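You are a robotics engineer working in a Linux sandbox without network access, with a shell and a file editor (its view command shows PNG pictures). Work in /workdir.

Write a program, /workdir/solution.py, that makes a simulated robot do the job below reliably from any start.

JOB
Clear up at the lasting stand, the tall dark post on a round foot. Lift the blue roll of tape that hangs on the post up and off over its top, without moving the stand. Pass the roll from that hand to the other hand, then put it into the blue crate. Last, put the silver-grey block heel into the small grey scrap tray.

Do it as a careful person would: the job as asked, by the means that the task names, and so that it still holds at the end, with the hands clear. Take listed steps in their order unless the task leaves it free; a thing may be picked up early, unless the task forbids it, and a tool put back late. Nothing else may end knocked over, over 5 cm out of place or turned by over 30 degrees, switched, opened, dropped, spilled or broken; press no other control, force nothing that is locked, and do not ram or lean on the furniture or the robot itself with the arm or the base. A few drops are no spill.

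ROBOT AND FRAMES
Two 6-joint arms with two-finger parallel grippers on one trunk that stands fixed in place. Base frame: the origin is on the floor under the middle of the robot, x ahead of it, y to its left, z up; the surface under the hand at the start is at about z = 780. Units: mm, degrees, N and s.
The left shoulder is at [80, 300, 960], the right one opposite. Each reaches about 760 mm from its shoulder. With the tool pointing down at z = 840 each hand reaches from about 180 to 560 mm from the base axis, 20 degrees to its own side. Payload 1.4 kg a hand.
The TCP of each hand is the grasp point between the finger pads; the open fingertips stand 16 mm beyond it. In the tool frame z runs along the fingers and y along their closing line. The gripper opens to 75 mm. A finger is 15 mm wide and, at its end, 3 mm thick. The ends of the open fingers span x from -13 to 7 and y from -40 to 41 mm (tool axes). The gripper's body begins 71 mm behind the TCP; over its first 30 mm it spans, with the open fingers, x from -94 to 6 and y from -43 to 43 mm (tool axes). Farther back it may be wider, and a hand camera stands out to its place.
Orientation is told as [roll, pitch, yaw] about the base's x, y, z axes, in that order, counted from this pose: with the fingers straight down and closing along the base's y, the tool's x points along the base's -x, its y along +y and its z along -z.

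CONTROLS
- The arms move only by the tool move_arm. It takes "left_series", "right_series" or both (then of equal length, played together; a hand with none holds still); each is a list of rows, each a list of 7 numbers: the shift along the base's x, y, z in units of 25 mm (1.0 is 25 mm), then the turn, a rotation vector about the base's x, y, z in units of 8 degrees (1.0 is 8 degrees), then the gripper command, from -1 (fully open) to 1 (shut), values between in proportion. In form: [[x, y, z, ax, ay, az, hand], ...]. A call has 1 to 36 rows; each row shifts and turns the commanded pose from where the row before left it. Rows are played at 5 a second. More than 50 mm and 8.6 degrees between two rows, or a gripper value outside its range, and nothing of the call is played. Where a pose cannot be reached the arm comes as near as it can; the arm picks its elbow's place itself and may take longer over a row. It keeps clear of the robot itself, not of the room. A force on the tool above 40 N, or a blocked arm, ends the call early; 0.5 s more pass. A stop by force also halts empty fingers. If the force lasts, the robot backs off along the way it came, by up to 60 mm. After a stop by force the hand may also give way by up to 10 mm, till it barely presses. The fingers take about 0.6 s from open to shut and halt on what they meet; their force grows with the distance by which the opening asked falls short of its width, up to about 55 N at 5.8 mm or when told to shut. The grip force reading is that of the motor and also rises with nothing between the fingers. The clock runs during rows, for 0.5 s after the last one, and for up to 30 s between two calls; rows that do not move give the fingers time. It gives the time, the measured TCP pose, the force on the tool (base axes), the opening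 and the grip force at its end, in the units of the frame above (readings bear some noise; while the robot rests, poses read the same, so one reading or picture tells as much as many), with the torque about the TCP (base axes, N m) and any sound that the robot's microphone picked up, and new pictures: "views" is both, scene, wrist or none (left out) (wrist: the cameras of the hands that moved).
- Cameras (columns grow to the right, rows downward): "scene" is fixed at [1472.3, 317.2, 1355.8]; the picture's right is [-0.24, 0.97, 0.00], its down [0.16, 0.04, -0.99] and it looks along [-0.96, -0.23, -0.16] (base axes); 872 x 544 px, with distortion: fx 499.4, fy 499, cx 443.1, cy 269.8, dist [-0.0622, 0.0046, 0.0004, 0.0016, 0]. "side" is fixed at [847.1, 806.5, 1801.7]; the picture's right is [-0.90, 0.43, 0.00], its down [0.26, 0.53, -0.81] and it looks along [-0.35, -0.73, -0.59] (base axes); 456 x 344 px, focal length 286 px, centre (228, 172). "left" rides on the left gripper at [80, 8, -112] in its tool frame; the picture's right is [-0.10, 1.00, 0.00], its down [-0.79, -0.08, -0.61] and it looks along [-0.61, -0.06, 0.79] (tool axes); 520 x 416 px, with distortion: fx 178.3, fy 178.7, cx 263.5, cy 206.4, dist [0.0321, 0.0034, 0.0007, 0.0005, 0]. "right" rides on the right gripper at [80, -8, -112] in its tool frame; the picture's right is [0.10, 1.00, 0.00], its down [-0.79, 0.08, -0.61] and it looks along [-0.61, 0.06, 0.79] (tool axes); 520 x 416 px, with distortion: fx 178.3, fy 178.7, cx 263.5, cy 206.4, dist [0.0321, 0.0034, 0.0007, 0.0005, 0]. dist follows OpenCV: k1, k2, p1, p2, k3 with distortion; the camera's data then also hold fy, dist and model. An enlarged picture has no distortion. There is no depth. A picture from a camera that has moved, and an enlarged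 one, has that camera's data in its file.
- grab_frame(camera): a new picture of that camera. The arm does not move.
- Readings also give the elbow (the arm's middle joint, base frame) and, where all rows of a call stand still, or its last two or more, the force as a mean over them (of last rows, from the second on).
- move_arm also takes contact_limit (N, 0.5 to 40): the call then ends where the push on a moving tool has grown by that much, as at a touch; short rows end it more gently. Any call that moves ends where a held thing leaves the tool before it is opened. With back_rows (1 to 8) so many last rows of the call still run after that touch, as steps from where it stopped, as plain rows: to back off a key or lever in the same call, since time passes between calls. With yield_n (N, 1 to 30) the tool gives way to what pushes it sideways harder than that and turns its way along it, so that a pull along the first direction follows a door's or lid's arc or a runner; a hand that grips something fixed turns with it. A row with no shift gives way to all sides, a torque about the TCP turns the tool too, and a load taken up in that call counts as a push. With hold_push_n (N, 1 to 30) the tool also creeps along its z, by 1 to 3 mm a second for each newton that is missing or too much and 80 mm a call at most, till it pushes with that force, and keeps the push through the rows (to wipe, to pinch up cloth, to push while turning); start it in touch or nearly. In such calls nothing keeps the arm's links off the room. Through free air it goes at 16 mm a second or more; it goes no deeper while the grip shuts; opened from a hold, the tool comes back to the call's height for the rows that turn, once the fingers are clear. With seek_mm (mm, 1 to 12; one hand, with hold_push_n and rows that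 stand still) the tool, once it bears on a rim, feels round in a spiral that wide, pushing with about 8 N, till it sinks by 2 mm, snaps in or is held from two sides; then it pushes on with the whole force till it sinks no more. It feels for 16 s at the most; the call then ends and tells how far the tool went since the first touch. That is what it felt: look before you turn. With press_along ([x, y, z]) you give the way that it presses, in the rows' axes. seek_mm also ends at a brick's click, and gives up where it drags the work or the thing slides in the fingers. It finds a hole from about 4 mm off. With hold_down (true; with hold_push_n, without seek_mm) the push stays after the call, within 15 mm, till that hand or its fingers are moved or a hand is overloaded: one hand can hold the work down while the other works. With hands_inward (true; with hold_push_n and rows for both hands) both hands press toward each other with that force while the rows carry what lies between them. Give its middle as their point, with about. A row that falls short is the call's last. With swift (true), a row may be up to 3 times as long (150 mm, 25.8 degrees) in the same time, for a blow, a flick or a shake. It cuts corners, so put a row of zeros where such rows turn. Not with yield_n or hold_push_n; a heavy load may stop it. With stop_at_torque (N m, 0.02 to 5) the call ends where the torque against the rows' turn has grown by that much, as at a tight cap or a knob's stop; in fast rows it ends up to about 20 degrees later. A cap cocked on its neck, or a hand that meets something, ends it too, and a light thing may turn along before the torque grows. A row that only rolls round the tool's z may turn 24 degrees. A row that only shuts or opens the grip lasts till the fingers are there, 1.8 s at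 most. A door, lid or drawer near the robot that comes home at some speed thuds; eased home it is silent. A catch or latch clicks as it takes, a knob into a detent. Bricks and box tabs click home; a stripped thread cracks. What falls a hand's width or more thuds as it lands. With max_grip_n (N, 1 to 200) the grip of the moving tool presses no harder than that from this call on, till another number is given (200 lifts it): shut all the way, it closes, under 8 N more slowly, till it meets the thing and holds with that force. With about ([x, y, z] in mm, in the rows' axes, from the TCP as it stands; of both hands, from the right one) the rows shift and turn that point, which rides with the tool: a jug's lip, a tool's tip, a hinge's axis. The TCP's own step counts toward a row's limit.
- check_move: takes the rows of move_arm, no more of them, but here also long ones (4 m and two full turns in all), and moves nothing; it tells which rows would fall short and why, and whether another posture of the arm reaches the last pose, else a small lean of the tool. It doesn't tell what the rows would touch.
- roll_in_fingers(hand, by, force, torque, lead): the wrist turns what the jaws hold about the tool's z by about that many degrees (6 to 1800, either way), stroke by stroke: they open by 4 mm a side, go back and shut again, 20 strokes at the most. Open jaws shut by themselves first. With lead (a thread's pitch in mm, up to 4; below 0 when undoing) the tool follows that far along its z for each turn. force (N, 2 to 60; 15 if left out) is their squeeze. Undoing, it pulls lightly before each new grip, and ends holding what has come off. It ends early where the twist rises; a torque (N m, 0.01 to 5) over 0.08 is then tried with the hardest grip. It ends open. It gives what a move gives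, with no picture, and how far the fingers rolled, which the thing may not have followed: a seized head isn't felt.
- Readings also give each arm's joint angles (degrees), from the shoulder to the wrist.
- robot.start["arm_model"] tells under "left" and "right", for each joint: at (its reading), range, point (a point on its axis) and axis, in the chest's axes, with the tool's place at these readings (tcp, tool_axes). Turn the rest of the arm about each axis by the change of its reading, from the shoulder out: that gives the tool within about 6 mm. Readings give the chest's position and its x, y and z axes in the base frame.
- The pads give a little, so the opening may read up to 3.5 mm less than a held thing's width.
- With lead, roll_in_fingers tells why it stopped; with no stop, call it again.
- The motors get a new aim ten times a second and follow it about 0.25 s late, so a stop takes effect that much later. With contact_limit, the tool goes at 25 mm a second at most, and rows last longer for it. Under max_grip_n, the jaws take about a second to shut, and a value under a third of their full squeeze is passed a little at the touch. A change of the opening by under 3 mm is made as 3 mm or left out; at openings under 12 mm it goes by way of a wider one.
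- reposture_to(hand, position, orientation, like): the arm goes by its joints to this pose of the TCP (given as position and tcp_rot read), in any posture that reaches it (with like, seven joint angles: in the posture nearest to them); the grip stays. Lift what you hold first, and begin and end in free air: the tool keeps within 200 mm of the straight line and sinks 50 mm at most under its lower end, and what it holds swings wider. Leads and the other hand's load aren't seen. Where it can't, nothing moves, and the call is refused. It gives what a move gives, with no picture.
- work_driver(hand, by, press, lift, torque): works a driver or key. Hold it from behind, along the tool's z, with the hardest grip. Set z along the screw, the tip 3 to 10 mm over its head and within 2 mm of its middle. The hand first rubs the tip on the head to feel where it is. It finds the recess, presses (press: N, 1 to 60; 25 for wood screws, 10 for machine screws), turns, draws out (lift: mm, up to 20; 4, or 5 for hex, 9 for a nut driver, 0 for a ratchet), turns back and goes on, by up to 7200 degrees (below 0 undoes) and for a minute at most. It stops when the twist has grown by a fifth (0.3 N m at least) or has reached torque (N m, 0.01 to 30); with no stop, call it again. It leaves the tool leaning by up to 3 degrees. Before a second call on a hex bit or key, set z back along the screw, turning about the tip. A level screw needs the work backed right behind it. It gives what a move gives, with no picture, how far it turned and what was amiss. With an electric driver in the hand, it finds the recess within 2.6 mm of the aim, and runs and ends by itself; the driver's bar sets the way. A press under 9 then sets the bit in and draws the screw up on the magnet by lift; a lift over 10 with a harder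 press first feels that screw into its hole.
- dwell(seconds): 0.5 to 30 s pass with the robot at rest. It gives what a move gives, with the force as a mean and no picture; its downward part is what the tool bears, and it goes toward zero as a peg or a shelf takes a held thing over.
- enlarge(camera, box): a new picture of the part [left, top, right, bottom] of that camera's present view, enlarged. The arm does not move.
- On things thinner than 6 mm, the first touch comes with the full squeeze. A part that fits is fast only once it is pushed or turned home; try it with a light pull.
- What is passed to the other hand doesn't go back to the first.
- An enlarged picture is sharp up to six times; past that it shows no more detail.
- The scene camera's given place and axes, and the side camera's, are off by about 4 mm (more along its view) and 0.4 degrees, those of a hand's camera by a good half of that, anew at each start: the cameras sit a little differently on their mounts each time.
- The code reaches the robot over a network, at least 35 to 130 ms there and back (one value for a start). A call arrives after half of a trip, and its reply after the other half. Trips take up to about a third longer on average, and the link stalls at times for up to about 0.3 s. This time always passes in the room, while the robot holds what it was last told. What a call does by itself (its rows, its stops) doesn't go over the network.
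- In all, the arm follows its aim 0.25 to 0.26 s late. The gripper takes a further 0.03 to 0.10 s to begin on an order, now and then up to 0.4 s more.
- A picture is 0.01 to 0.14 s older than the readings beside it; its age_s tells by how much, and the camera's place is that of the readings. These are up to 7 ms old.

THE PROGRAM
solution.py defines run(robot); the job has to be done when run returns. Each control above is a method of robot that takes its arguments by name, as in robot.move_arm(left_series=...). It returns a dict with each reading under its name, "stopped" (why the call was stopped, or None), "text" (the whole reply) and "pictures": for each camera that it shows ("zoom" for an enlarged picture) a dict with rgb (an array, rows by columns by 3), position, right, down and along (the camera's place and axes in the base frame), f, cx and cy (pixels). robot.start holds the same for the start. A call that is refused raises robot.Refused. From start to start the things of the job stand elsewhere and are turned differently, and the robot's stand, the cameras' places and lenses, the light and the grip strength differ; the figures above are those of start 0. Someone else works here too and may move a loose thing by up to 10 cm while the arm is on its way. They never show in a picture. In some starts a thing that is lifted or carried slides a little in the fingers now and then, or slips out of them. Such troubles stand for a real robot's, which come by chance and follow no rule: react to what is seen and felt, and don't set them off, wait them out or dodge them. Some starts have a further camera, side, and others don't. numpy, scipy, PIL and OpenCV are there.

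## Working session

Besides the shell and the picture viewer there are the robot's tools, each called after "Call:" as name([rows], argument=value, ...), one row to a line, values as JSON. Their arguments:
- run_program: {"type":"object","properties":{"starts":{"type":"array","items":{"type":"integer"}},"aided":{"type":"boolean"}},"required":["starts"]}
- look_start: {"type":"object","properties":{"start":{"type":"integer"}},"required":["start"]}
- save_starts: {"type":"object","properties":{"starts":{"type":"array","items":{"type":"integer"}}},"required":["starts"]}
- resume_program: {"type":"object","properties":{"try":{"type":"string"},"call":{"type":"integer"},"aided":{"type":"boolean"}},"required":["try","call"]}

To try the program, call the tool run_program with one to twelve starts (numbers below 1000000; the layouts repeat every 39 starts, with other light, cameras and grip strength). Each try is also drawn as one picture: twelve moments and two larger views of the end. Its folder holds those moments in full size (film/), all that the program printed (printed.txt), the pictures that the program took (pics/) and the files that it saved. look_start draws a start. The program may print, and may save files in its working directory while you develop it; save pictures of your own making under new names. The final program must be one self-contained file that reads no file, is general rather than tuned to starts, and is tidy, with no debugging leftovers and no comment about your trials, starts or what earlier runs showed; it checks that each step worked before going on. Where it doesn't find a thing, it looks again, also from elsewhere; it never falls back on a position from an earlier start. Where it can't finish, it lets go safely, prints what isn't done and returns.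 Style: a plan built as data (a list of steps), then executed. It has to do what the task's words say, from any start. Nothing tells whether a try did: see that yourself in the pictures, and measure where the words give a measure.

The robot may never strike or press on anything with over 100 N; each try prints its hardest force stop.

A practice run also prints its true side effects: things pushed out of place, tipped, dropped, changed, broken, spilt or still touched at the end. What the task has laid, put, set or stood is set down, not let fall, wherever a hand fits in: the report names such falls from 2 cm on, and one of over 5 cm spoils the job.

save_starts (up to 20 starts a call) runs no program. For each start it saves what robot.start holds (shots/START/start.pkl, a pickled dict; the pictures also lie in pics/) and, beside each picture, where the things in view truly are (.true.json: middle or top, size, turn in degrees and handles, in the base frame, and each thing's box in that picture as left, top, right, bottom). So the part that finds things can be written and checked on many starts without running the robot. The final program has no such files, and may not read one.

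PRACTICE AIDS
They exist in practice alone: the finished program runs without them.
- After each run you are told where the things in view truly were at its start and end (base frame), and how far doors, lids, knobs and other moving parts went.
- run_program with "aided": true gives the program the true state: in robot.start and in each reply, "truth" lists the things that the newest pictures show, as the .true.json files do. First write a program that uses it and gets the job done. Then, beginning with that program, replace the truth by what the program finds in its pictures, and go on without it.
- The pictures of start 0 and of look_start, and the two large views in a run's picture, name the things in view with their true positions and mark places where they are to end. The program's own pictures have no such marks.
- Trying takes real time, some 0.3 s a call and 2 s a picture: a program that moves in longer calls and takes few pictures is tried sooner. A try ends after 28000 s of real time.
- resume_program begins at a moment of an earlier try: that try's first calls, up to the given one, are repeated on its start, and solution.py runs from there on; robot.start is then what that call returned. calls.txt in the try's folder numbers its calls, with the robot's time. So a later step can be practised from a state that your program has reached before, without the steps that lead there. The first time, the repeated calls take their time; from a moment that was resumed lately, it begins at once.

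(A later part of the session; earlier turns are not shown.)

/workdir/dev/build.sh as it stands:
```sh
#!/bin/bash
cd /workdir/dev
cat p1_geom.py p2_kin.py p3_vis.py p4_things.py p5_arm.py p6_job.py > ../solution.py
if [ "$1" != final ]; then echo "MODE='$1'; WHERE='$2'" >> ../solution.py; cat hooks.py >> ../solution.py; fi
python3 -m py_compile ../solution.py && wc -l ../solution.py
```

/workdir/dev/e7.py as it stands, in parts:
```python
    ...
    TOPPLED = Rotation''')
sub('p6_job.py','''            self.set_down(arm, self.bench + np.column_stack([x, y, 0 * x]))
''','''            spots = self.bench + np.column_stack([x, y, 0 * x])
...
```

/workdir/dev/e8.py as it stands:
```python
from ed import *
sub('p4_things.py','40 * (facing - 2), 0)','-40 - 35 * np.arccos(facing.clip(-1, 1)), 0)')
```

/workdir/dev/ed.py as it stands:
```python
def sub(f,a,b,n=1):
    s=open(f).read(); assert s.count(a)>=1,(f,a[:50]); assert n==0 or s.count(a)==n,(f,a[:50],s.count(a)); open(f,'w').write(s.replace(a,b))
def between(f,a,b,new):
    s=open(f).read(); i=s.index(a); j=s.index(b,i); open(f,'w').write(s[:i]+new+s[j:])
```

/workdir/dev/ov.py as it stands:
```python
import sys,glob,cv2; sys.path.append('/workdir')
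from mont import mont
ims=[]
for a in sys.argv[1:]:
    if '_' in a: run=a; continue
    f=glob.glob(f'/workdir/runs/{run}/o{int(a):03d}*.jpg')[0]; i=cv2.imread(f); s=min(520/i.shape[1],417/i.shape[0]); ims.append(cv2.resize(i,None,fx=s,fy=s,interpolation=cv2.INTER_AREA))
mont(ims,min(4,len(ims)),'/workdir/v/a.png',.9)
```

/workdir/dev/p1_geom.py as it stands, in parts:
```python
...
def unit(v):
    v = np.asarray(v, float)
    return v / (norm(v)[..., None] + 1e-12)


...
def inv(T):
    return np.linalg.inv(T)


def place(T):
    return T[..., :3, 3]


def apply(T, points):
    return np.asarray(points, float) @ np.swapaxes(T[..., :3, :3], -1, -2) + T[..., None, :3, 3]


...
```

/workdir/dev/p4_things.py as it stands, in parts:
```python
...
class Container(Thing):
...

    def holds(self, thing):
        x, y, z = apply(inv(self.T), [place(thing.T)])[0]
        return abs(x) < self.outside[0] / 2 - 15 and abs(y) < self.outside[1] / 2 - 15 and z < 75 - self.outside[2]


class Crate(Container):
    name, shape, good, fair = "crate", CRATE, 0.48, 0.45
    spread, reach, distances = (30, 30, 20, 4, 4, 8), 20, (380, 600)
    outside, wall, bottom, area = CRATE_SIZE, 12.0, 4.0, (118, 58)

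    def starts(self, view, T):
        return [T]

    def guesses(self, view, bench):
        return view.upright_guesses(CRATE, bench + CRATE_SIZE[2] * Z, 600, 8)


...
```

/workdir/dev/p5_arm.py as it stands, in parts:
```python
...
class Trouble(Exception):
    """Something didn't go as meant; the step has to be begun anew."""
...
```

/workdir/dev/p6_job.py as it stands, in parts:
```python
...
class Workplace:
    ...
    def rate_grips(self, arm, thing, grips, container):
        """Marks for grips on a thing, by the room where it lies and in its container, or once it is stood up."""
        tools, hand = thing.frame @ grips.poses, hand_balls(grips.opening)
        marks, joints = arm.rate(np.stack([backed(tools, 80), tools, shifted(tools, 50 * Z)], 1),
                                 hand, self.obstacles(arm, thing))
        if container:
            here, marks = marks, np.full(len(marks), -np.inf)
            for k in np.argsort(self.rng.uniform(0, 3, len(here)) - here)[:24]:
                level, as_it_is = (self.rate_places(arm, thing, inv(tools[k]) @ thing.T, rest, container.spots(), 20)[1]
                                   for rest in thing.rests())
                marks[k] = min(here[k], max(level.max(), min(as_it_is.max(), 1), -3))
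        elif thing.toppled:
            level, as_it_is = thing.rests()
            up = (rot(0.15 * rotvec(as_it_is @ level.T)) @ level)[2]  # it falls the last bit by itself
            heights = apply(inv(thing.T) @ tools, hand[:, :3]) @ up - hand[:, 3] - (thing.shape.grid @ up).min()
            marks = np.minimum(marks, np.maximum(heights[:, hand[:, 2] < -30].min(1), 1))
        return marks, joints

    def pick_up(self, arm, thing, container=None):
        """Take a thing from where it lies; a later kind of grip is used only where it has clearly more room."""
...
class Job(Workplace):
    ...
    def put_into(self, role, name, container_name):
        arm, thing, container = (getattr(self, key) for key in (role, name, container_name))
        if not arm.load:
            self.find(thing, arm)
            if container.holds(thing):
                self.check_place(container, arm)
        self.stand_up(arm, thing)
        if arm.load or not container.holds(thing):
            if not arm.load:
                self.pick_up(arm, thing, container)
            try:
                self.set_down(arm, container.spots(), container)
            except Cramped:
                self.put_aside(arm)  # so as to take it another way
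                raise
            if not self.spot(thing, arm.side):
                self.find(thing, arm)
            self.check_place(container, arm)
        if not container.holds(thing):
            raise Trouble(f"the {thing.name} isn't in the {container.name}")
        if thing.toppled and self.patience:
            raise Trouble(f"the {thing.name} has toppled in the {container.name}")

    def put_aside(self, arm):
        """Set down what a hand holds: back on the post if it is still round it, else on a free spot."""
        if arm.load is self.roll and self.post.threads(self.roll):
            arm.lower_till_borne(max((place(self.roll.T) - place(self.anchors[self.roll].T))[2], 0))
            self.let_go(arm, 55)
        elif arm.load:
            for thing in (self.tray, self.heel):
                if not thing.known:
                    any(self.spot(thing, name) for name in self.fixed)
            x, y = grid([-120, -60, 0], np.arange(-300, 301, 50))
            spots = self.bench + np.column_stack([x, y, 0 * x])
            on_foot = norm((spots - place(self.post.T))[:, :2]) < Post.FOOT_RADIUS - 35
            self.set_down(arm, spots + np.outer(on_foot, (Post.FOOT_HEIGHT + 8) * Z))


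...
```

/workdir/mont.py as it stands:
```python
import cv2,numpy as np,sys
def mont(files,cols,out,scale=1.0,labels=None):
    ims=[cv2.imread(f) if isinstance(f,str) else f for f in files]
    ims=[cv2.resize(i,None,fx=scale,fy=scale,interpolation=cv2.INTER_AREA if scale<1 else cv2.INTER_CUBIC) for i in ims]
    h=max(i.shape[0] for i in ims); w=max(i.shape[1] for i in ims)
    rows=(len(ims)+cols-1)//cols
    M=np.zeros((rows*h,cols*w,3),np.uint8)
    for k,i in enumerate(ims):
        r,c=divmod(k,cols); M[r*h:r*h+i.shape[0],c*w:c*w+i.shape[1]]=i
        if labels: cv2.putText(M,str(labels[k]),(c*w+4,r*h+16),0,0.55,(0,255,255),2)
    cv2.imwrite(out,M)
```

```bash
cd /workdir/dev; python3 ov.py 027_start507 157 162 171 175 027_start511 171 175 179 207 211 216 239 256; cat p3_vis.py
```

```text
# ---------------------------------------------------------------- the things' shapes

class Shape:
    """A surface through copies of a convex outline, listed counter-clockwise and from its underside up.

    Each level is (x scale, y scale, x shift, z). `creases` are the levels that show as lines,
    `rim` is the level where its well-lit top begins, `blue` tells which edges to match it to,
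    and `share` is the part of its lines that has to show for a full score.
    """

    def __init__(self, outline, levels, spacing, creases=(), rim=None, blue=False, share=0.75):
        levels = np.array(levels, float)
        flat = np.asarray(outline) * levels[:, None, :2] + levels[:, None, 2:3] * [1, 0]
        self.grid = V = np.concatenate([flat, np.broadcast_to(levels[:, None, 3:], flat.shape[:2] + (1,))], -1)
        W = np.roll(V, -1, 1)
        self.corners = np.stack([V[:-1], W[:-1], W[1:], V[1:]], 2)
        self.middles = self.corners.mean(2)
        self.normals = unit(np.cross(W[1:] - V[:-1], V[1:] - W[:-1]))
        self.creases = np.isin(np.arange(len(V)), creases)[:, None]
        self.dimming = np.zeros((len(V), 1))  # 1 where a crease leads off the top, -1 where onto it
        if rim is not None:
            self.dimming[rim:rim + 2, 0] = -1, 1
        self.spacing, self.rim, self.blue, self.share = spacing, rim, blue, share

    def dots(self, starts, ends):
        """Evenly spaced points on line pieces, with the index of each one's piece."""
        run = np.concatenate([[0], np.cumsum(norm(ends - starts))])
        at = np.arange(self.spacing / 2, run[-1], self.spacing)
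        k = np.searchsorted(run, at) - 1
        return starts[k] + unit(ends - starts)[k] * (at - run[k])[:, None], k

    def lines(self, eye):
        """Points on the lines seen from the eye, the ways along and across them, and their dimming."""
        V, W = self.grid, np.roll(self.grid, -1, 1)
        front = ((eye - self.middles) * self.normals).sum(-1) > 0
        below, above = np.pad(front, ((1, 0), (0, 0))), np.pad(front, ((0, 1), (0, 0)))
        level = (below != above) | (self.creases & below)
        upright = front != np.roll(front, 1, 1)
        padded = np.pad(self.middles, ((1, 1), (0, 0), (0, 0)))
        faces = np.concatenate([np.where(below[..., None], padded[:-1], padded[1:])[level],
                                np.where(front[..., None], self.middles, np.roll(self.middles, 1, 1))[upright]])
        starts, ends = np.concatenate([V[level], V[:-1][upright]]), np.concatenate([W[level], V[1:][upright]])
        dimming = np.concatenate([(self.dimming * (below & above))[level], np.zeros(upright.sum())])
        points, k = self.dots(starts, ends)
        along = unit(ends - starts)[k]
        off = unit(np.cross(along, points - eye))
        off *= np.sign(((points - faces[k]) * off).sum(1))[:, None]
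        seen = self.depth(eye, points, front) > norm(points - eye) - 6
        if self.blue:  # blue before blue makes no border
            seen &= np.isinf(self.depth(eye, points + 0.5 * off, front))
        return points[seen], along[seen], off[seen], dimming[k][seen]

    def depth(self, eye, points, front):
        """How far from the eye the rays through these points first meet one of the front faces."""
        corners, normals = self.corners[front] - eye, self.normals[front]
        rays = unit(points - eye)
        sides = np.cross(np.roll(corners, -1, 1), corners)
        within = (rays @ sides.reshape(-1, 3).T).reshape(len(rays), len(corners), 4).min(-1) >= 0
        reach = (corners[:, 0] * normals).sum(-1) / np.minimum(rays @ normals.T, -1e-9)
        return np.where(within, reach, np.inf).min(1, initial=np.inf)


def circle(sides=60):
    return heading(np.arange(sides) * 360 / sides)[:, :2]


def rounded_box(length, width, corner):
    return np.concatenate([(np.array([length, width]) / 2 - corner) * np.sign(heading(a + 45.0)[:2])
                           + corner * heading(a + np.linspace(0, 90, 5))[:, :2] for a in range(0, 360, 90)])


def turned(profile):
    return [(r, r, 0, z) for r, z in profile]


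ROLL_RADIUS, ROLL_CORE, ROLL_HOLE, ROLL_WIDTH = 56.0, 41.0, 38.0, 25.0  # the tape is wound on a card core
CAP_HEIGHT, PIN_HEIGHT = 30.0, 34.0
CRATE_SIZE, TRAY_SIZE, HEEL_SIZE = (400.0, 300.0, 170.0), (140.0, 100.0, 40.0), (56.0, 60.0, 50.0)
HEEL_SIDE = np.array([(28, 24), (25.5, 27.5), (17, 29.3), (7, 30), (-2, 29.3), (-10, 27.4), (-16.5, 24.3),
                      (-22, 19.8), (-25.5, 14.3), (-27.6, 7.5), (-28.3, 0)])

# The origins: the middle of the roll and of the heel, the top of the post's cap, the middle of a container's rim.
TAPE_PROFILE = [(41, -12.5), (56, -12.5), (56, 12.5), (41, 12.5)]
TAPE = Shape(circle(), turned(TAPE_PROFILE), 2.0, blue=True)
ROLL = Shape(circle(), turned([(38, -12.5), *TAPE_PROFILE, (38, 12.5)]), 2.0, creases=[1, 2, 3, 4])
POST = Shape(circle(), turned([(16.15, -170), (16.15, -30), (19.8, -30), (22.4, -22), (24.7, -12), (24.9, -1),
                               (23.9, 0), (4.5, 0), (4.5, 31.7), (3, 33.7), (0, 33.7)]), 2.0, creases=[2])
CRATE = Shape(rounded_box(*CRATE_SIZE[:2], 6),
              [(0.99, 0.99, 0, -170), (0.99, 0.99, 0, -158), (0.965, 0.955, 0, -158), (0.98, 0.975, 0, -14),
               (1, 1, 0, -14), (1, 1, 0, 0), (0, 0, 0, 0)], 6.0, rim=5, blue=True)
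TRAY = Shape(rounded_box(*TRAY_SIZE[:2], 11),
             [(0.96, 0.945, 0, -39), (1, 1, 0, 0), (0.973, 0.962, 0, 0), (0, 0, 0, 0)], 3.0, creases=[1, 2], rim=1)
HEEL = Shape(np.concatenate([HEEL_SIDE, HEEL_SIDE[-2::-1] * [1, -1]]),
             [(0, 0, 0.7, -25), (0.6, 0.6, 0.7, -25), (0.61, 0.61, 0.7, -20), (0.7, 0.7, 0.2, 4), (1, 1, -3, 25),
              (0, 0, -3, 25)], 2.0, creases=[1, 2, 4], rim=4)


# ---------------------------------------------------------------- finding shapes in pictures

Fit = namedtuple("Fit", "T score info")


def sample(image, pixels):
    u, v = np.moveaxis(pixels.astype(np.float32), -1, 0)
    return cv2.remap(image, u.copy(), v.copy(), cv2.INTER_LINEAR, borderMode=cv2.BORDER_REPLICATE)


def blue_mask(rgb):
    red, green, blue = np.moveaxis(cv2.GaussianBlur(rgb.astype(np.float32), (0, 0), 1.0), -1, 0)
    mask = (blue - red > 0.25 * (blue + red + 12)) & (blue - green > 0.1 * (blue + green + 12))
    return cv2.morphologyEx(mask.astype(np.uint8), cv2.MORPH_OPEN, np.ones((2, 2), np.uint8))


def blue_edges(rgb, mask):
    """Points on the border of what is blue, to a fraction of a pixel, and their outward normals."""
    contours = [c[:, 0] for c in cv2.findContours(mask, cv2.RETR_LIST, cv2.CHAIN_APPROX_NONE)[0] if len(c) > 20]
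    points = np.concatenate(contours + [[[0, 0]]])
    soft = cv2.GaussianBlur(mask.astype(np.float32), (0, 0), 2)
    normals = -unit(np.stack([cv2.Sobel(soft, -1, *d)[points[:, 1], points[:, 0]] for d in ((1, 0), (0, 1))], -1))
    colours = sample(rgb.astype(np.float32), points[:, None] + np.arange(-3, 4.1, 0.25)[:, None] * normals[:, None])
    inner, outer = colours[:, :4].mean(1, keepdims=True), colours[:, -4:].mean(1, keepdims=True)
    share = ((colours - outer) * (inner - outer)).sum(-1) / (((inner - outer) ** 2).sum(-1) + 1)
    points = points + (np.clip(share, 0, 1).sum(1) / 4 - 3.125)[:, None] * normals
    return np.column_stack([points, normals, np.zeros(len(points))])


def all_edges(rgb):
    """Points where the colour changes, to a fraction of a pixel, each once for either way of its normal."""
    soft = np.sqrt(cv2.GaussianBlur(rgb.astype(np.float32), (0, 0), 1.1) + 4)
    gx, gy = (cv2.Sobel(soft, -1, *d) / 8 for d in ((1, 0), (0, 1)))
    xx, yy, xy = (gx * gx).mean(-1), (gy * gy).mean(-1), (gx * gy).mean(-1)
    strength = np.sqrt(xx + yy)
    v, u = np.nonzero(strength > max(0.05, 2.5 * np.median(strength)))
    normals = heading(np.degrees(np.arctan2(2 * xy[v, u], xx[v, u] - yy[v, u])) / 2)[:, :2]
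    points = np.column_stack([u, v]).astype(float)
    before, at, after = (map_coordinates(strength, (points + s * normals)[:, ::-1].T, order=1, mode="nearest")
                         for s in (-1, 0, 1))
    peak = (at > before) & (at >= after)
    points = (points + normals * (0.5 * (after - before) / (2 * at - before - after + 1e-9))[:, None])[peak]
    dimming = -np.sign(gx[v, u].sum(1) * normals[:, 0] + gy[v, u].sum(1) * normals[:, 1])
    edges = np.column_stack([points, normals[peak], dimming[peak]])
    return np.concatenate([edges, edges * [1, 1, -1, -1, -1]])


class View(Camera):
    """A picture in which shapes can be searched and fitted."""

    def __init__(self, picture):
        super().__init__(picture)
        self.blue, self.known_edges = blue_mask(self.rgb), {}

    def edges(self, shape):
        """Rows of pixel (2), normal (2) and dimming along the normal, with a store for their search trees."""
        if shape.blue not in self.known_edges:
            edges = blue_edges(self.rgb, self.blue) if shape.blue else all_edges(self.rgb)
            never_empty = np.concatenate([edges[self.shows(edges[:, :2])], [[-1e3, -1e3, 1, 0, 0]]])
            self.known_edges[shape.blue] = never_empty, {}
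        return self.known_edges[shape.blue]

    def match(self, shape, T, reach):
        """The shape's lines at this pose, and how far each of their points is from a like edge, in pixels."""
        lines = shape.lines(apply(inv(T), [self.eye])[0])
        cells = self.project(apply(T, lines[0])) // (shape.spacing * self.f / norm(place(T) - self.eye))
        apart = np.unique(cells @ [1, 1e5], return_index=True)[1]  # lines that fall together count once
        local, along, off, dimming = (values[apart] for values in lines)
        points = apply(T, local)
        pixels = self.project(points)
        normals = unit(self.project(apply(T, local + 0.2 * along)) - pixels)[:, ::-1] * [1, -1]
        flip = ((self.project(apply(T, local + 0.2 * off)) - pixels) * normals).sum(1) < 0
        normals[flip] *= -1
        edges, trees = self.edges(shape)
        lever = 6 if reach < 3 else 20 if reach < 10 else 60
        if lever not in trees:
            trees[lever] = cKDTree(edges * [1, 1, lever, lever, lever / 2])
        nearest = edges[trees[lever].query(np.column_stack([pixels, lever * normals, lever / 2 * dimming]))[1]]
        offset = nearest[:, :2] - pixels
        across = (offset * normals).sum(1)
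        unlike = ((nearest[:, 2:4] * normals).sum(1) < (0.9 if reach < 3 else 0.7)) | (nearest[:, 4] * dimming < 0)
        distance = np.where(unlike, 1e3, np.maximum(np.abs(across), norm(offset) - 1.5))
        seen = self.shows(pixels)
        if shape.blue and reach <= 1:  # a line with blue on both sides can't be judged
            seen &= ~sample(self.blue, pixels[:, None] + np.array([[-2], [2], [5]]) * normals[:, None]).all(1)
        return points[seen], normals[seen], across[seen], distance[seen], len(points)

    def fit(self, shape, T, spread, reach, frame=np.eye(3)):
        """Pull a pose onto the edges. It is trusted within `spread` (mm and degrees, per axis of `frame`), and
        its lines may be `reach` mm off. The score is the share of its lines that end up on edges."""
        scaled = np.kron(np.eye(2), frame) / spread
        start, prior = T, scaled @ scaled.T
        pixels = reach * self.f / norm(place(T) - self.eye)
        info = np.zeros((6, 6))
        for scale in np.concatenate([np.geomspace(max(pixels, 1.5), 1.5, 10), [1, 1, 1]]):
            points, normals, across, distance, _ = self.match(shape, T, scale)
            swings = np.radians(np.cross(np.eye(3)[:, None], points - place(T)))
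            nudges = np.concatenate([np.broadcast_to(np.eye(3)[:, None], swings.shape), swings])
            J = ((self.project(points + 0.05 * nudges) - self.project(points)) * normals).sum(-1).T / 0.05
            weight = 1 / (1 + (distance / scale) ** 2) ** 2 * 60 / (len(points) + 1) / scale
            info = J.T @ (J * weight[:, None])
            T = moved(T, np.linalg.solve(info + prior, J.T @ (weight * across) - prior @ gap(start, T)))
        *_, distance, count = self.match(shape, T, 1)
        return Fit(T, np.exp(-(distance / 1.6) ** 2).sum() / max(len(distance), shape.share * count, 1), info)

    def best_shifts(self, shape, templates, middle, radius, count):
        """Slide templates over the edges as cast on the level of `middle`; yields the best ones' indices and shifts.

        A template is a set of points on that level, counted from `middle`, and the slope of its line at each.
        """
        cell, bins = shape.spacing, 16
        half, pad = int(radius / cell), int(max(np.abs(dots).max() for dots, _ in templates) / cell) + 2
        points, normals, _ = np.split(self.edges(shape)[0], [2, 4], 1)
        flat = self.on_level(points, middle[2])
        slope = bearing(self.on_level(points + normals[:, ::-1] * [-1, 1], middle[2]) - flat)
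        cells = np.rint((flat - middle)[:, :2] / cell).astype(int) + half + pad
        size = 2 * (half + pad) + 1
        inside = ((cells >= 0) & (cells < size)).all(1)
        maps = np.ones((bins, size, size), np.uint8)
        for nudge in (-0.5, 0.5):
            maps[(np.rint(slope[inside] * bins / 180 + nudge).astype(int) % bins, *cells[inside].T)] = 0
        maps = np.exp(-np.minimum([cv2.distanceTransform(m, cv2.DIST_L2, 3) for m in maps], 9) ** 2 / 4)
        maps -= 0.7 * maps.mean(0)
        scores = np.zeros((len(templates), 2 * half + 1, 2 * half + 1), np.float32)
        for score, (dots, slopes) in zip(scores, templates):
            for (i, j, _), b in zip(np.rint(dots / cell).astype(int) + pad, np.rint(slopes * bins / 180).astype(int)):
                score += maps[b % bins, i:i + 2 * half + 1, j:j + 2 * half + 1]
            score /= np.sqrt(len(dots))
        for _ in range(count):
            k, i, j = np.unravel_index(scores.argmax(), scores.shape)
            yield k, cell * np.array([i - half, j - half, 0])
            scores[max(k - 3, 0):k + 4, max(i - 6, 0):i + 7, max(j - 6, 0):j + 7] = -np.inf

    def upright_guesses(self, shape, middle, radius, count):
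        """Likely poses of an upright shape within `radius` of `middle`, at its height; it is told by its rim."""
        rim = shape.grid[shape.rim]
        lift, ahead = rim[0, 2] * Z, np.roll(rim, -1, 0)
        dots, piece = shape.dots(rim - lift, ahead - lift)
        yaws = np.arange(0, 360 if shape is HEEL else 180, np.degrees(2 * shape.spacing / norm(dots).max()))
        templates = [(dots[::2] @ rot(yaw * Z).T, bearing(ahead - rim)[piece[::2]] + yaw) for yaw in yaws]
        return [pose(middle + shift, rot(yaws[k] * Z))
                for k, shift in self.best_shifts(shape, templates, middle + lift, radius, count)]

    def turned_guesses(self, shape, turns, middle, radius, count):
        """Likely poses of a shape that has one of these rotations; the radius has to be small."""
        if not self.shows(self.project(middle), -40) or self.eye[2] < middle[2] + 40:
            return []
        templates = []
        for turn in turns:
            local, along, *_ = shape.lines((self.eye - middle) @ turn)
            dots, ahead = (self.on_level(self.project(middle + p[::2] @ turn.T), middle[2])
                           for p in (local, local + along))
            templates.append((np.clip(dots - middle, -120, 120), bearing(ahead - dots)))
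        return [pose(middle + shift, turns[k])
                for k, shift in self.best_shifts(shape, templates, middle, radius, count)]

    def roll_guesses(self):
        """The poses of the roll that could make a patch of blue, or a hole in one."""
        contours, family = cv2.findContours(self.blue, cv2.RETR_CCOMP, cv2.CHAIN_APPROX_SIMPLE)
        tilts, leans = grid([-70, -45, -25, -8, 8, 25, 45, 70], [-10, 10])
        for k, contour in enumerate(contours):
            if cv2.contourArea(contour) < 40:
                continue
            rays = self.rays(cv2.convexHull(contour)[:, 0])
            a, b = np.unravel_index((rays @ rays.T).argmin(), (len(rays),) * 2)
            toward, long = unit(rays[a] + rays[b]), unit(rays[a] - rays[b])
            short = np.cross(toward, long)
            is_hole = family[0, k, 3] >= 0
            distance = 2 * (ROLL_CORE if is_hole else ROLL_RADIUS + 1) / norm(rays[a] - rays[b])
            middle = self.eye + distance * unit(toward + short * ((rays @ short).max() + (rays @ short).min()) / 2)
            normals = rot(leans[:, None] * toward) @ rot(tilts[:, None] * long) @ short
            behind = normals * np.sign(normals @ toward)[:, None] * is_hole * ROLL_WIDTH / 2
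            yield from pose(middle + behind, axes(normals, long))
```

View /workdir/v/a.png

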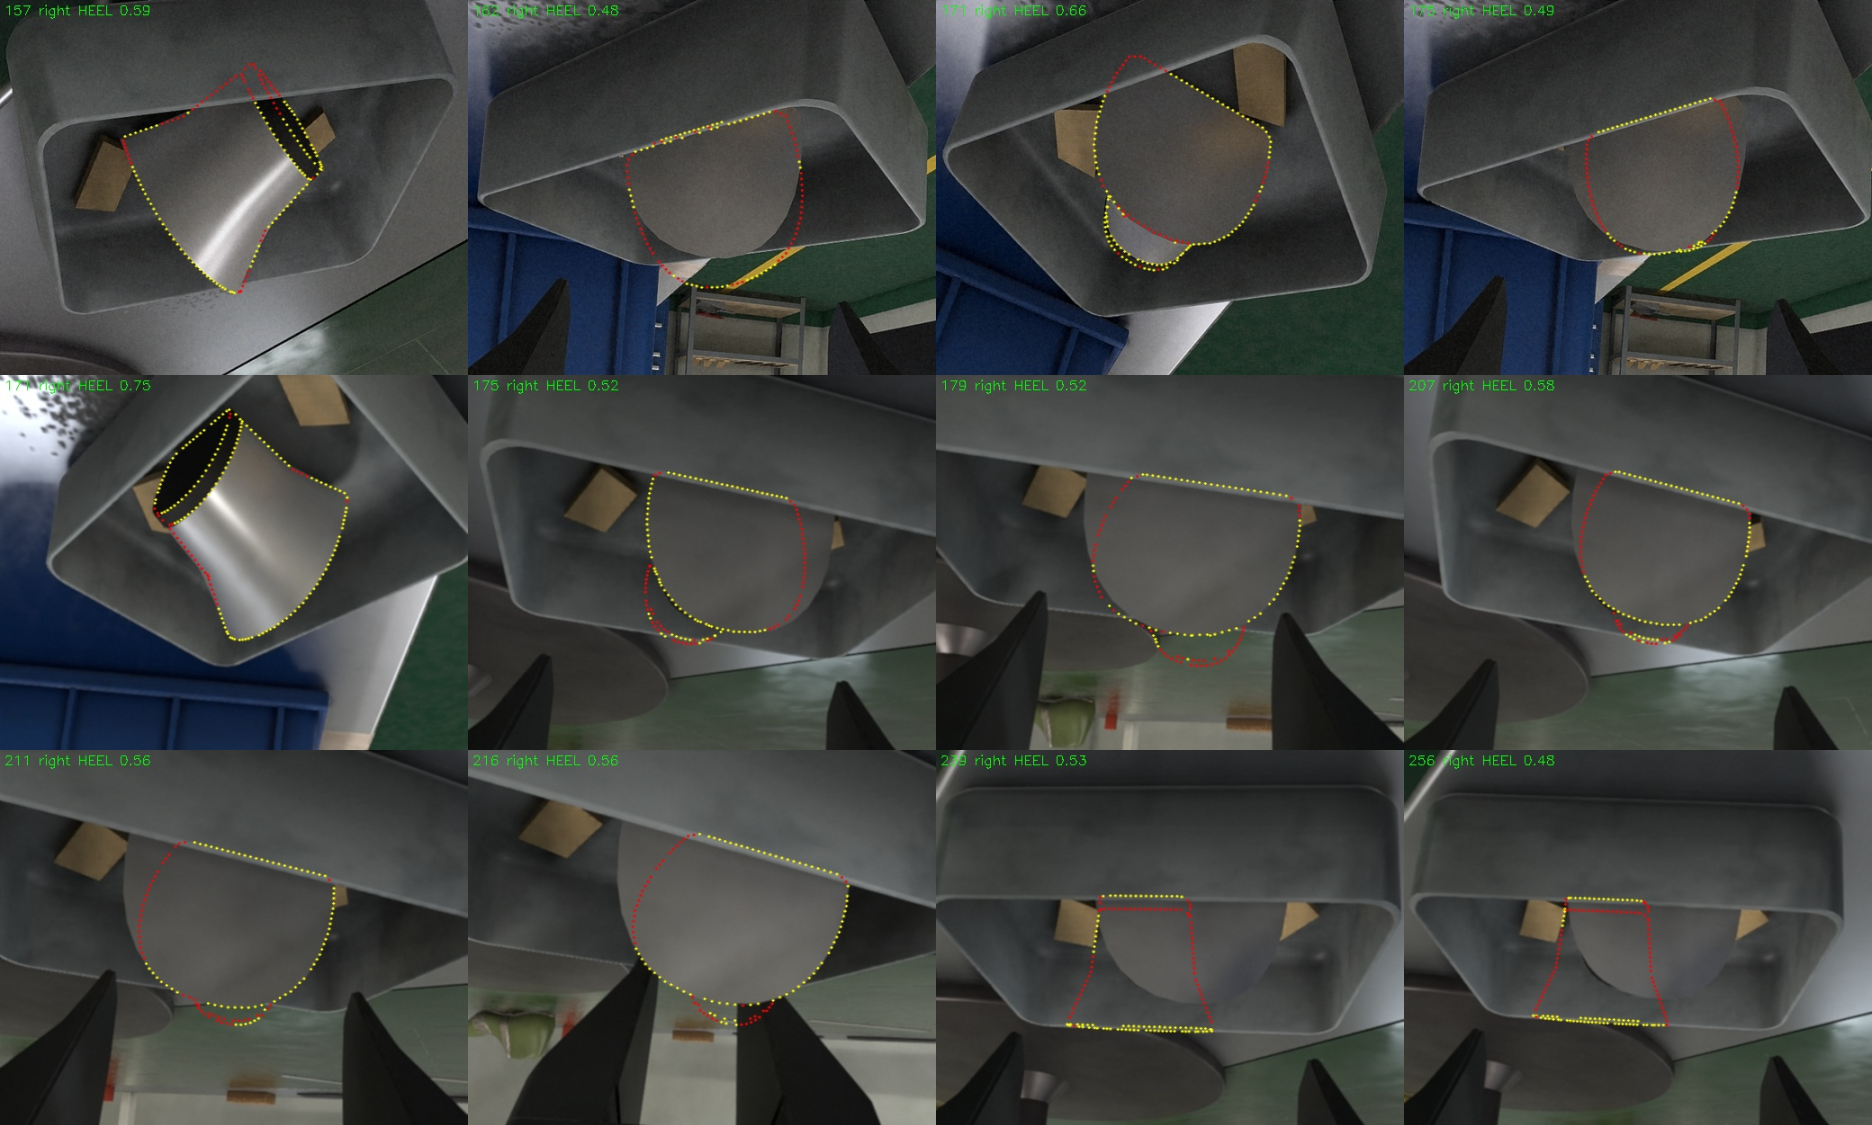

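```bash
cd /workdir/dev; export OMP_NUM_THREADS=1; awk '/#112 /{f=1} f' ../runs/027_start512/log.txt | grep -E "HEEL|TROUBLE|SABO|^#1(4[0-9]|5[01])" | cut -c1-140 | head -60; python3 ov.py 027_start512 131 134 138 142 143 144 145 146 2>&1 | tail -1; ls ../runs/027_start512 | grep -E "^o1[1-9]" | tr '\n' ' '
```

```text
  see#115 right sight<grasp<pick_up HEEL 0.84 [ 551.7 -240.   818.7] n [0.01, -0.0, 1.0] d [ 2.8  1.4  1.5  0.2  0.4 -3.4]
  see#117 right check_hold<pick_up<put_into HEEL 0.85 [ 547.4 -241.3  848.9] n [0.04, 0.0, 1.0] d [ 0.2  0.1  0.2 -0.   0.2 -0.3]
  see#118 right check_hold<set_down<put_aside HEEL 0.83 [ 547.4 -241.3  848.9] n [0.04, 0.0, 1.0] d [-0.  -0.  -0.   0.   0.   0.1]
TROUBLE the heel has left the right hand
  see#125 scene search<spot<find HEEL 0.71 [ 536.9 -268.1  812.8] n [0.73, -0.61, 0.3] d [-167.8 -511.3    0.8  -73.5   71.5 -139.4]
  see#126 scene sight<search<spot HEEL 0.65 [ 543.3 -265.7  818.7] n [0.74, -0.62, 0.26] d [ 6.5  2.4  5.9  0.8  2.5 -0.3]
  see#128 right sight<spot<find HEEL 0.79 [ 530.4 -274.3  813.5] n [0.75, -0.63, 0.21] d [-13.   -8.6  -5.2   0.7   2.9  -0.6]
  see#131 right sight<spot<grasp HEEL 0.79 [ 529.2 -269.2  813. ] n [0.74, -0.64, 0.22] d [-1.2  5.  -0.6  0.2 -0.7 -0.4]
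  see#135 right sight<spot<grasp HEEL 0.74 [ 529.2 -267.9  815. ] n [0.74, -0.64, 0.22] d [0.  1.4 2.  0.1 0.1 0.2]
  see#140 right sight<grasp<pick_up HEEL 0.70 [ 533.  -263.9  816.7] n [0.81, -0.54, 0.22] d [ 3.8  4.   1.7 -3.3  2.   5.9]
#141 t265 r slide<pick_up<stand_up 5 [ 525.  -269.1  852.1] lag [ 5.9  0.3 12.   0.5 -1.6  0. ] F [-1.2 -0.1 -3.6] w 51.0
  see#142 right check_hold<pick_up<stand_up HEEL 0.68 [ 528.7 -266.5  847.8] n [0.79, -0.59, 0.17] d [-0.4 -1.3 -0.9  1.   2.1 -3.2]
  see#143 right check_hold<set_down<put_aside HEEL 0.66 [ 529.1 -265.5  848.9] n [0.82, -0.54, 0.21] d [ 0.1 -0.1  0.2  0.  -0.2  0.2]
#144 t278 r travel<travel<set_down 33 [ 489.2 -149.9  869.4] lag [ 0.8  0.3 -0.4  1.   0.2  0.1] F [-4.4  0.1 -0.3] w 50.9
  see#145 right check_hold<set_down<put_aside HEEL 0.68 [ 484.2 -150.   865.9] n [-0.11, 0.97, 0.2] d [ 0.3 -0.9 -0.3  0.1 -0.2 -0. ]
#146 t282 r slide<set_down<put_aside 4 [ 491.9 -149.1  854.7] lag [-1.3  0.5 -3.6  1.   0.6 -0.1] F [ 0.2 -0.3  1.3] w 50.9
#147 t283 r slide<set_down<put_aside 4 [ 490.  -148.8  835.6] lag [-1.5  0.6 -1.8  1.   0.6 -0.3] F [-0.3  0.4 -0.1] w 50.9
TROUBLE the right arm stopped: stopped in row 4 (right hand): the held thing left the tool; the commanded pose is now the measured one
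#149 t287 r slide<set_down<put_aside 2 [ 492.3 -145.4  833.5] lag [0. 0. 0. 0. 0. 0.] F [ 3.2 -0.3  1.5] w 33.3
#150 t288 l regroup<carry_out<run 0 [ 321.4  300.  1015.9] lag [-1.9 -0.1  0.2 -0.   0.3 -0.4] F [ 0.5 -0.1 -0.6] w 39.8
#151 t289 r regroup<carry_out<run 0 [ 492.2 -145.4  833.5] lag [0.1 0.  0.  0.  0.  0. ] F [ 3.5 -0.3  1.6] w 33.1
  see#152 right check_hold<set_down<put_aside HEEL 0.38 [ 482.2 -106.9  828.9] n [-0.2, 0.98, -0.01] d [ -4.9  38.4  -1.1 -21.7  49.9  10.3]
TROUBLE the heel has left the right hand
  see#159 scene search<spot<find HEEL 0.69 [ 321.7 -256.8  806.6] n [0.38, -0.65, 0.66] d [-383.  -500.    -5.4   34.5   34.9  -28.8]
  see#160 scene sight<search<spot HEEL 0.45 [ 360.1 -259.2  815. ] n [0.43, 0.74, 0.51] d [ 38.5  -2.4   8.3 -65.5   8.9  60.2]
  see#161 scene sight<search<spot HEEL 0.36 [ 513.5 -116.8  820. ] n [-0.09, 0.98, 0.17] d [  3.1   6.   11.8  21.8 -83.4 -17.2]
  see#162 scene sight<search<spot HEEL 0.34 [590.1 -47.3 800.8] n [0.83, -0.55, 0.09] d [ 36.1  38.2  -9.1 171.3 -31.2 -18.5]
  see#163 scene sight<search<spot HEEL 0.34 [ 367.7 -303.6  810.2] n [0.71, -0.03, 0.7] d [-2.5  9.9 -2.5  2.4 -0.3 -4.2]
  see#164 side search<spot<find HEEL 0.80 [664.8 266.1 812.8] n [-0.03, 0.14, 0.99] d [ 2.1 -5.1  0.8 -8.  -0.9  8.4]
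  see#165 side sight<search<spot HEEL 0.40 [663.7 270.3 816.5] n [-0.04, 0.15, 0.99] d [-1.1  4.2  3.7 -8.7 -2.   6.3]
  see#166 side sight<search<spot HEEL 0.39 [ 369.9 -313.4  837.8] n [0.24, 0.37, 0.9] d [ -26.9   22.9   19.1 -107.8  -77.2  -57.3]
  see#167 side sight<search<spot HEEL 0.30 [ 516.4 -289.   814.8] n [0.04, -0.07, -1.0] d [  -4.4   16.8    0.7 -102.2   52.8   96.6]
  see#168 side sight<search<spot HEEL 0.50 [636.5 -81.5 792.4] n [0.87, -0.28, 0.4] d [  34.1  -31.8  -23.3  -62.7    7.  -137.9]
  see#170 right search<spot<find HEEL 0.75 [ 480.1 -127.5  810.6] n [-0.12, 0.96, 0.26] d [  7.4  15.3  -1.4 -73.2 -15.7  -8.8]
  see#171 right sight<search<spot HEEL 0.70 [ 484.2 -117.1  800. ] n [-0.06, 0.98, 0.2] d [  4.1  10.4 -10.7 -11.3  92.2  19.9]
  see#173 right sight<spot<find HEEL 0.72 [ 490.4 -127.5  809.7] n [-0.08, 0.97, 0.22] d [  6.2 -10.3   9.7   1.1   1.3   1.3]
  see#176 right sight<spot<grasp HEEL 0.87 [ 488.4 -123.5  806. ] n [-0.08, 0.98, 0.2] d [ -2.    4.   -3.6  -0.1 -12.9  -3.1]
  see#180 right sight<spot<grasp HEEL 0.83 [ 489.9 -123.2  809.9] n [-0.09, 0.97, 0.23] d [ 1.5  0.3  3.9 -0.5 23.1  5.7]
  see#187 right sight<grasp<pick_up HEEL 0.81 [ 490.7 -119.2  812.8] n [-0.26, 0.95, 0.17] d [  0.8   4.1   2.9  -1.4 -11.9   7.8]
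  see#189 right check_hold<pick_up<stand_up HEEL 0.84 [ 481.  -123.8  837.2] n [-0.26, 0.96, 0.12] d [-0.1 -0.2 -1.5 -1.8 -2.4  0.4]
  see#190 right check_hold<set_down<put_aside HEEL 0.83 [ 481.  -123.8  837.2] n [-0.26, 0.96, 0.12] d [ 0.   0.  -0.   0.  -0.3 -0.1]
  see#192 right check_hold<set_down<put_aside HEEL 0.78 [ 484.9 -151.7  867. ] n [-0.96, 0.26, 0.05] d [-0.1 -0.8 -1.8 -0.1 -4.1  0.1]
  see#206 right sight<spot<find HEEL 0.79 [ 480.7 -146.3  809.7] n [-0.94, 0.27, 0.21] d [-3.5  1.9 -4.7 -2.1  6.5 -1.2]
  see#209 right sight<spot<grasp HEEL 0.83 [ 479.4 -147.1  801.4] n [-0.94, 0.28, 0.22] d [-1.3 -0.8 -8.3  1.3 -0.1 -0.5]
  see#213 right sight<spot<grasp HEEL 0.82 [ 480.1 -148.   804.2] n [-0.93, 0.28, 0.23] d [ 0.7 -0.9  2.8 -0.4  0.8 -0.1]
  see#218 right sight<grasp<pick_up HEEL 0.85 [ 480.8 -148.2  806.3] n [-0.94, 0.27, 0.21] d [ 0.7 -0.2  2.1  0.5 -1.4  0.3]
  see#220 right check_hold<pick_up<stand_up HEEL 0.88 [ 478.2 -150.4  838.2] n [-0.93, 0.28, 0.25] d [-0.5 -0.1 -0.3 -0.2  1.6  0.1]
  see#221 right check_hold<set_down<put_aside HEEL 0.87 [ 478.2 -150.3  838.2] n [-0.93, 0.28, 0.25] d [ 0.   0.  -0.   0.  -0.   0.1]
  see#223 right check_hold<set_down<put_aside HEEL 0.86 [ 481.3 -299.2  882.2] n [0.02, 0.01, 1.0] d [-0.2 -1.  -0.   0.2  0.7  0.1]
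  see#240 right sight<spot<find HEEL 0.92 [ 485.9 -295.5  816.6] n [0.02, -0.02, 1.0] d [ 0.9  2.2 -6.1  1.3  1.  -0.7]
  see#243 right sight<spot<grasp HEEL 0.82 [ 480.7 -300.6  814.8] n [0.02, -0.01, 1.0] d [-5.3 -5.1 -1.8  0.8  1.   0.7]
  see#247 right sight<spot<grasp HEEL 0.82 [ 481.2 -301.8  816.2] n [0.01, -0.01, 1.0] d [ 0.5 -1.1  1.5  0.6  0.8 -0.5]
  see#252 right sight<grasp<pick_up HEEL 0.81 [ 484.8 -301.3  817.8] n [0.01, -0.01, 1.0] d [ 3.6  0.5  1.6  0.5  0.4 -1. ]
  see#254 right check_hold<pick_up<put_into HEEL 0.82 [ 481.  -302.1  852.6] n [0.03, -0.01, 1.0] d [ 0.2 -0.1  0.2  0.1 -0.1  0.4]
  see#255 right check_hold<set_down<put_into HEEL 0.80 [ 480.9 -302.2  852.6] n [0.03, -0.01, 1.0] d [-0.1 -0.1  0.  -0.  -0.   0.1]
  see#257 right check_hold<set_down<put_into HEEL 0.79 [587.4 -78.1 870.5] n [-0.0, 0.0, 1.0] d [ 0.2 -0.3 -0.4 -0.1 -0.1 -0.2]
  see#272 right sight<spot<put_into HEEL 0.82 [610.4 -63.4 827.1] n [0.04, 0.09, 1.0] d [ 8.2  5.7  3.  -5.   2.3  0.5]
IndexError: list index out of range
o110_HEEL.jpg o115_HEEL.jpg o117_HEEL.jpg o118_HEEL.jpg o125_HEEL.jpg o126_HEEL.jpg o128_HEEL.jpg o131_HEEL.jpg o135_HEEL.jpg o140_HEEL.jpg o142_HEEL.jpg o143_HEEL.jpg o145_HEEL.jpg o152_HEEL.jpg o159_HEEL.jpg o160_HEEL.jpg o161_HEEL.jpg o162_HEEL.jpg o163_HEEL.jpg o164_HEEL.jpg o165_HEEL.jpg o166_HEEL.jpg o167_HEEL.jpg o168_HEEL.jpg o170_HEEL.jpg o171_HEEL.jpg o173_HEEL.jpg o176_HEEL.jpg o180_HEEL.jpg o187_HEEL.jpg o189_HEEL.jpg o190_HEEL.jpg o192_HEEL.jpg 
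```

```bash
cd /workdir/dev; export OMP_NUM_THREADS=1; cat > e9.py <<'E'
from ed import *
sub('p6_job.py','''            marks = np.minimum(marks, np.maximum(heights[:, hand[:, 2] < -30].min(1), 1))
''','''            marks = np.minimum(marks, np.maximum(heights[:, hand[:, 2] < -30].min(1), 1))
            if self.tray.holds(thing):  # the walls would hide it from a low camera
                marks[unit(place(tools @ arm.mount) - place(tools))[:, 2] < 0.7] = -np.inf
''')
E
python3 e9.py; python3 g7.py 3 20 inside
```

```text
0 ok 511 -445 [-124.  319.] k0 rel-177 g8/p-9 put(up 0) g17/p29 put(up 0) 4s
1 SIDE 611 -395 [-23. 324.] k0 rel -47 ! ! ! ! ! 1s
2 ok 561 -245 [-60. 309.] k1 rel-178 g-3/p-19 put(side -56) g8/p47 put(up 0) g8/p47 put(up 0) 4s
3 ok 511 -345 [ 50. 317.] k1 rel  57 g-2/p-19 put(side 36) g19/p47 put(up 0) g18/p39 put(up 0) 4s
4 SIDE 561 -395 [-19. 289.] k3 rel  48 g0/p-19 put(side -66) g1/p-9 put(side -66) g1/p-9 put(side -66) g1/p-9 put(side -66) g1/p-9 put(side -66) 14s
5 ok 511 -445 [-124.  319.] k1 rel -38 g10/p0 put(side -3) g17/p39 put(up 0) g18/p39 put(up 0) 4s
6 SIDE 611 -395 [-23. 324.] k1 rel -68 ! ! ! ! ! 1s
7 ok 561 -245 [-60. 309.] k0 rel   7 g-1/p-19 put(side 15) g10/p39 put(up 0) g19/p47 put(up 0) 5s
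8 ok 511 -345 [ 50. 317.] k0 rel  37 g-9/p-19 put(up 0) g18/p39 put(up 0) 3s
9 SIDE 561 -395 [-19. 289.] k3 rel-165 g1/p-19 put(side -64) g-1/p-19 put(side -63) g1/p-19 put(side -63) g1/p-19 put(side -63) g1/p-19 put(side -63) 12s
10 ok 511 -445 [-124.  319.] k0 rel-155 g8/p-9 put(up 0) g17/p29 put(up 0) 4s
11 SIDE 611 -395 [-23. 324.] k2 rel  -1 ! ! ! ! ! 1s
12 ok 561 -245 [-60. 309.] k2 rel  86 g0/p-19 put(up 0) g8/p47 put(up 0) 4s
13 ok 511 -345 [ 50. 317.] k0 rel-177 g-4/p-19 put(side -11) g8/p47 put(up 0) g16/p39 put(up 0) 4s
14 ok 561 -395 [-19. 289.] k0 rel-156 g-1/p-19 put(side 1) g9/p47 put(up 0) g4/p39 put(up 0) 11s
15 ok 511 -445 [-124.  319.] k1 rel  46 g10/p0 put(side 6) g9/p47 put(up 0) g17/p29 put(up 0) 5s
16 SIDE 611 -395 [-23. 324.] k1 rel 175 ! ! ! ! ! 1s
17 ok 561 -245 [-60. 309.] k2 rel  21 g-4/p-19 put(side 0) g20/p47 put(up 0) g8/p47 put(up 0) 6s
18 ok 511 -345 [ 50. 317.] k2 rel -30 g-7/p-19 put(side -14) g12/p47 put(up 0) g18/p39 put(up 0) 5s
19 ok 561 -395 [-19. 289.] k0 rel -60 g0/p-19 put(up 0) 2s
```

```bash
cd /workdir/dev; export OMP_NUM_THREADS=1; cat > e10.py <<'E'
from ed import *
between('p4_things.py','    def holds(self, thing):','class Crate','''    def covers(self, points):
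        return (np.abs(apply(inv(self.T), points)[:, :2]) < np.array(self.outside[:2]) / 2 - 15).all(1)

    def holds(self, thing):
        return self.covers([place(thing.T)])[0] and (inv(self.T) @ thing.T)[2, 3] < 75 - self.outside[2]


''')
sub('p6_job.py','''            on_foot = norm''','''            for container in (self.crate, self.tray):
                if container.known:
                    spots = spots[~container.covers(spots)]
            on_foot = norm''')
sub('p6_job.py','''        if thing.toppled and self.patience:
            raise Trouble(f"the {thing.name} has toppled in the {container.name}")
''','''        if thing.toppled and self.patience:
            raise Trouble(f"the {thing.name} has toppled in the {container.name}")
        if thing.toppled:
            print(f"The {thing.name} is in the {container.name}, but couldn't be stood upright.")
''')
E
python3 e10.py; python3 g7.py 4 15 inside;  python3 g7.py 5 30
```

```text
0 ok 511 -445 [-124.  319.] k3 rel 131 g9/p-9 put(side 111) g13/p-19 put(up 0) g17/p29 put(up 0) 5s
The heel is in the tray, but couldn't be stood upright.
1 SIDE 611 -395 [-23. 324.] k2 rel -67 ! ! ! ! ! 1s
2 ok 561 -245 [-60. 309.] k1 rel -23 g0/p-19 put(side -5) g9/p47 put(up 0) g19/p47 put(up 0) 6s
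3 ok 511 -345 [ 50. 317.] k3 rel 145 g-3/p-19 put(side -178) g11/p-9 put(side 112) g17/p39 put(up 0) g17/p29 put(up 0) 6s
4 ok 561 -395 [-19. 289.] k1 rel-137 g2/p-19 put(side 0) g8/p47 put(up 0) g17/p29 put(up 0) 5s
5 ok 511 -445 [-124.  319.] k2 rel-160 g9/p-9 put(up 0) g17/p39 put(up 0) 3s
The heel is in the tray, but couldn't be stood upright.
6 SIDE 611 -395 [-23. 324.] k3 rel 141 ! ! ! ! ! 1s
7 ok 561 -245 [-60. 309.] k1 rel 118 g0/p-19 put(up 0) g19/p47 put(up 0) 4s
8 ok 511 -345 [ 50. 317.] k1 rel -31 g-6/p-19 put(side -5) g10/p39 put(up 0) g16/p39 put(up 0) 5s
9 ok 561 -395 [-19. 289.] k2 rel -36 g5/p-9 put(up 0) g14/p39 put(up 0) 4s
10 ok 511 -445 [-124.  319.] k0 rel 138 g9/p0 put(up 0) g18/p39 put(up 0) 4s
11 ok 611 -395 [-23. 324.] k3 rel 125 g1/p-19 put(side -174) g5/p29 put(side 147) g18/p39 put(side 79) g13/p47 put(up 0) g14/p47 put(up 0) 7s
12 ok 561 -245 [-60. 309.] k1 rel -84 g0/p-19 put(side -72) g8/p47 put(up 0) g17/p29 put(up 0) 5s
13 ok 511 -345 [ 50. 317.] k1 rel-169 g0/p-19 put(side -13) g10/p47 put(up 0) g14/p47 put(up 0) 4s
14 ok 561 -395 [-19. 289.] k3 rel-117 g3/p-9 put(side -4) g18/p39 put(side -96) g11/p39 put(up 0) g17/p29 put(up 0) 8s
0 ok 511 -445 [-32. 153.] k0 rel 108 g13/p29 put(side 1) g6/p47 put(up 0) g18/p39 put(up 0) 5s
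1 ok 611 -395 [-48.  87.] k3 rel -41 g19/p47 put(side -102) g15/p47 put(up 0) g13/p47 put(up 0) 3s
2 ok 561 -245 [-86.  77.] k0 rel 162 g13/p29 put(side 78) g15/p39 put(up 0) g9/p39 put(up 0) 5s
3 ok 511 -345 [-113.  125.] k2 rel 129 g3/p19 put(side 18) g20/p47 put(up 0) g18/p39 put(up 0) 4s
4 ok 561 -395 [-57. 160.] k2 rel  55 g6/p47 put(up 0) g17/p29 put(up 0) 3s
5 ok 511 -445 [  5. 176.] k0 rel-160 g2/p29 put(side -108) g11/p-9 put(up 0) g17/p29 put(up 0) 5s
6 ok 611 -395 [-28.  59.] k3 rel 146 g9/p47 put(side -177) g9/p29 put(side -170) g10/p29 put(side -146) g18/p47 put(side -70) g16/p39 put(up 0) g18/p39 put(up 0) 8s
7 ok 561 -245 [-35.  72.] k3 rel -14 g15/p47 put(side 71) g13/p47 put(up 0) g11/p39 put(up 0) 5s
8 ok 511 -345 [-6. 69.] k0 rel 107 g10/p39 put(side 81) g9/p39 put(up 0) g15/p47 put(up 0) 4s
9 ok 561 -395 [-128.  145.] k1 rel  99 g12/p29 put(up 0) g18/p39 put(up 0) 4s
10 ok 511 -445 [-127.  117.] k1 rel   7 g4/p29 put(up 0) g17/p29 put(up 0) 4s
11 ok 611 -395 [-83. 171.] k2 rel-158 g4/p29 put(side -81) g19/p39 put(up 0) g19/p47 put(up 0) 5s
12 ok 561 -245 [ 62. 161.] k0 rel -57 g4/p47 put(up 0) g18/p39 put(up 0) 3s
13 ok 511 -345 [ 28. 176.] k3 rel  47 g11/p29 put(side 90) g12/p-19 put(up 0) g14/p39 put(up 0) 4s
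14 ok 561 -395 [-40. 140.] k2 rel  45 g17/p47 put(up 0) g17/p29 put(up 0) 3s
15 ok 511 -445 [-38. 122.] k0 rel 110 g13/p29 put(side 0) g12/p47 put(up 0) g17/p29 put(up 0) 5s
16 ok 611 -395 [31. 59.] k0 rel -39 g9/p55 put(up 0) g14/p47 put(up 0) 2s
17 ok 561 -245 [ 35. 110.] k2 rel  63 g16/p39 put(side 0) g9/p39 put(up 0) g18/p39 put(up 0) 6s
18 ok 511 -345 [-76.  60.] k3 rel 122 g2/p39 put(side 179) g12/p39 put(side 83) g16/p39 put(up 0) g16/p39 put(up 0) 5s
19 ok 561 -395 [-36. 130.] k1 rel -70 g17/p39 put(up 0) g17/p29 put(up 0) 3s
20 ok 511 -445 [-46.  61.] k2 rel  59 g9/p55 put(up 0) g13/p39 put(up 0) 3s
21 ok 611 -395 [-37. 145.] k3 rel-117 g14/p-19 put(side -135) g14/p47 put(side -102) g12/p-34 put(up 0) g14/p47 put(up 0) 4s
22 ok 561 -245 [-47. 139.] k0 rel-176 g13/p29 put(side 95) g12/p-19 put(up 0) g8/p47 put(up 0) 6s
23 ok 511 -345 [ 87. 156.] k3 rel -98 g7/p39 put(side -73) g17/p39 put(up 0) g17/p29 put(up 0) 4s
24 ok 561 -395 [-70. 180.] k3 rel 120 g14/p-9 put(side 118) g13/p-9 put(up 0) g17/p29 put(up 0) 6s
25 ok 511 -445 [-53.  75.] k1 rel -99 g8/p39 put(up 0) g18/p39 put(up 0) 3s
26 ok 611 -395 [ -4. 113.] k1 rel  -8 g18/p47 put(up 0) g12/p47 put(up 0) 2s
27 ok 561 -245 [-19. 154.] k1 rel  62 g14/p29 put(up 0) g19/p47 put(up 0) 3s
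28 ok 511 -345 [ -2. 178.] k2 rel 165 g4/p29 put(side 87) g18/p39 put(up 0) g17/p29 put(up 0) 4s
29 ok 561 -395 [ 82. 164.] k0 rel-169 g3/p39 put(side 93) g13/p39 put(up 0) g17/p29 put(up 0) 7s
```

```bash
cd /workdir/dev; ./build.sh lay
```

```text
1803 ../solution.py
```

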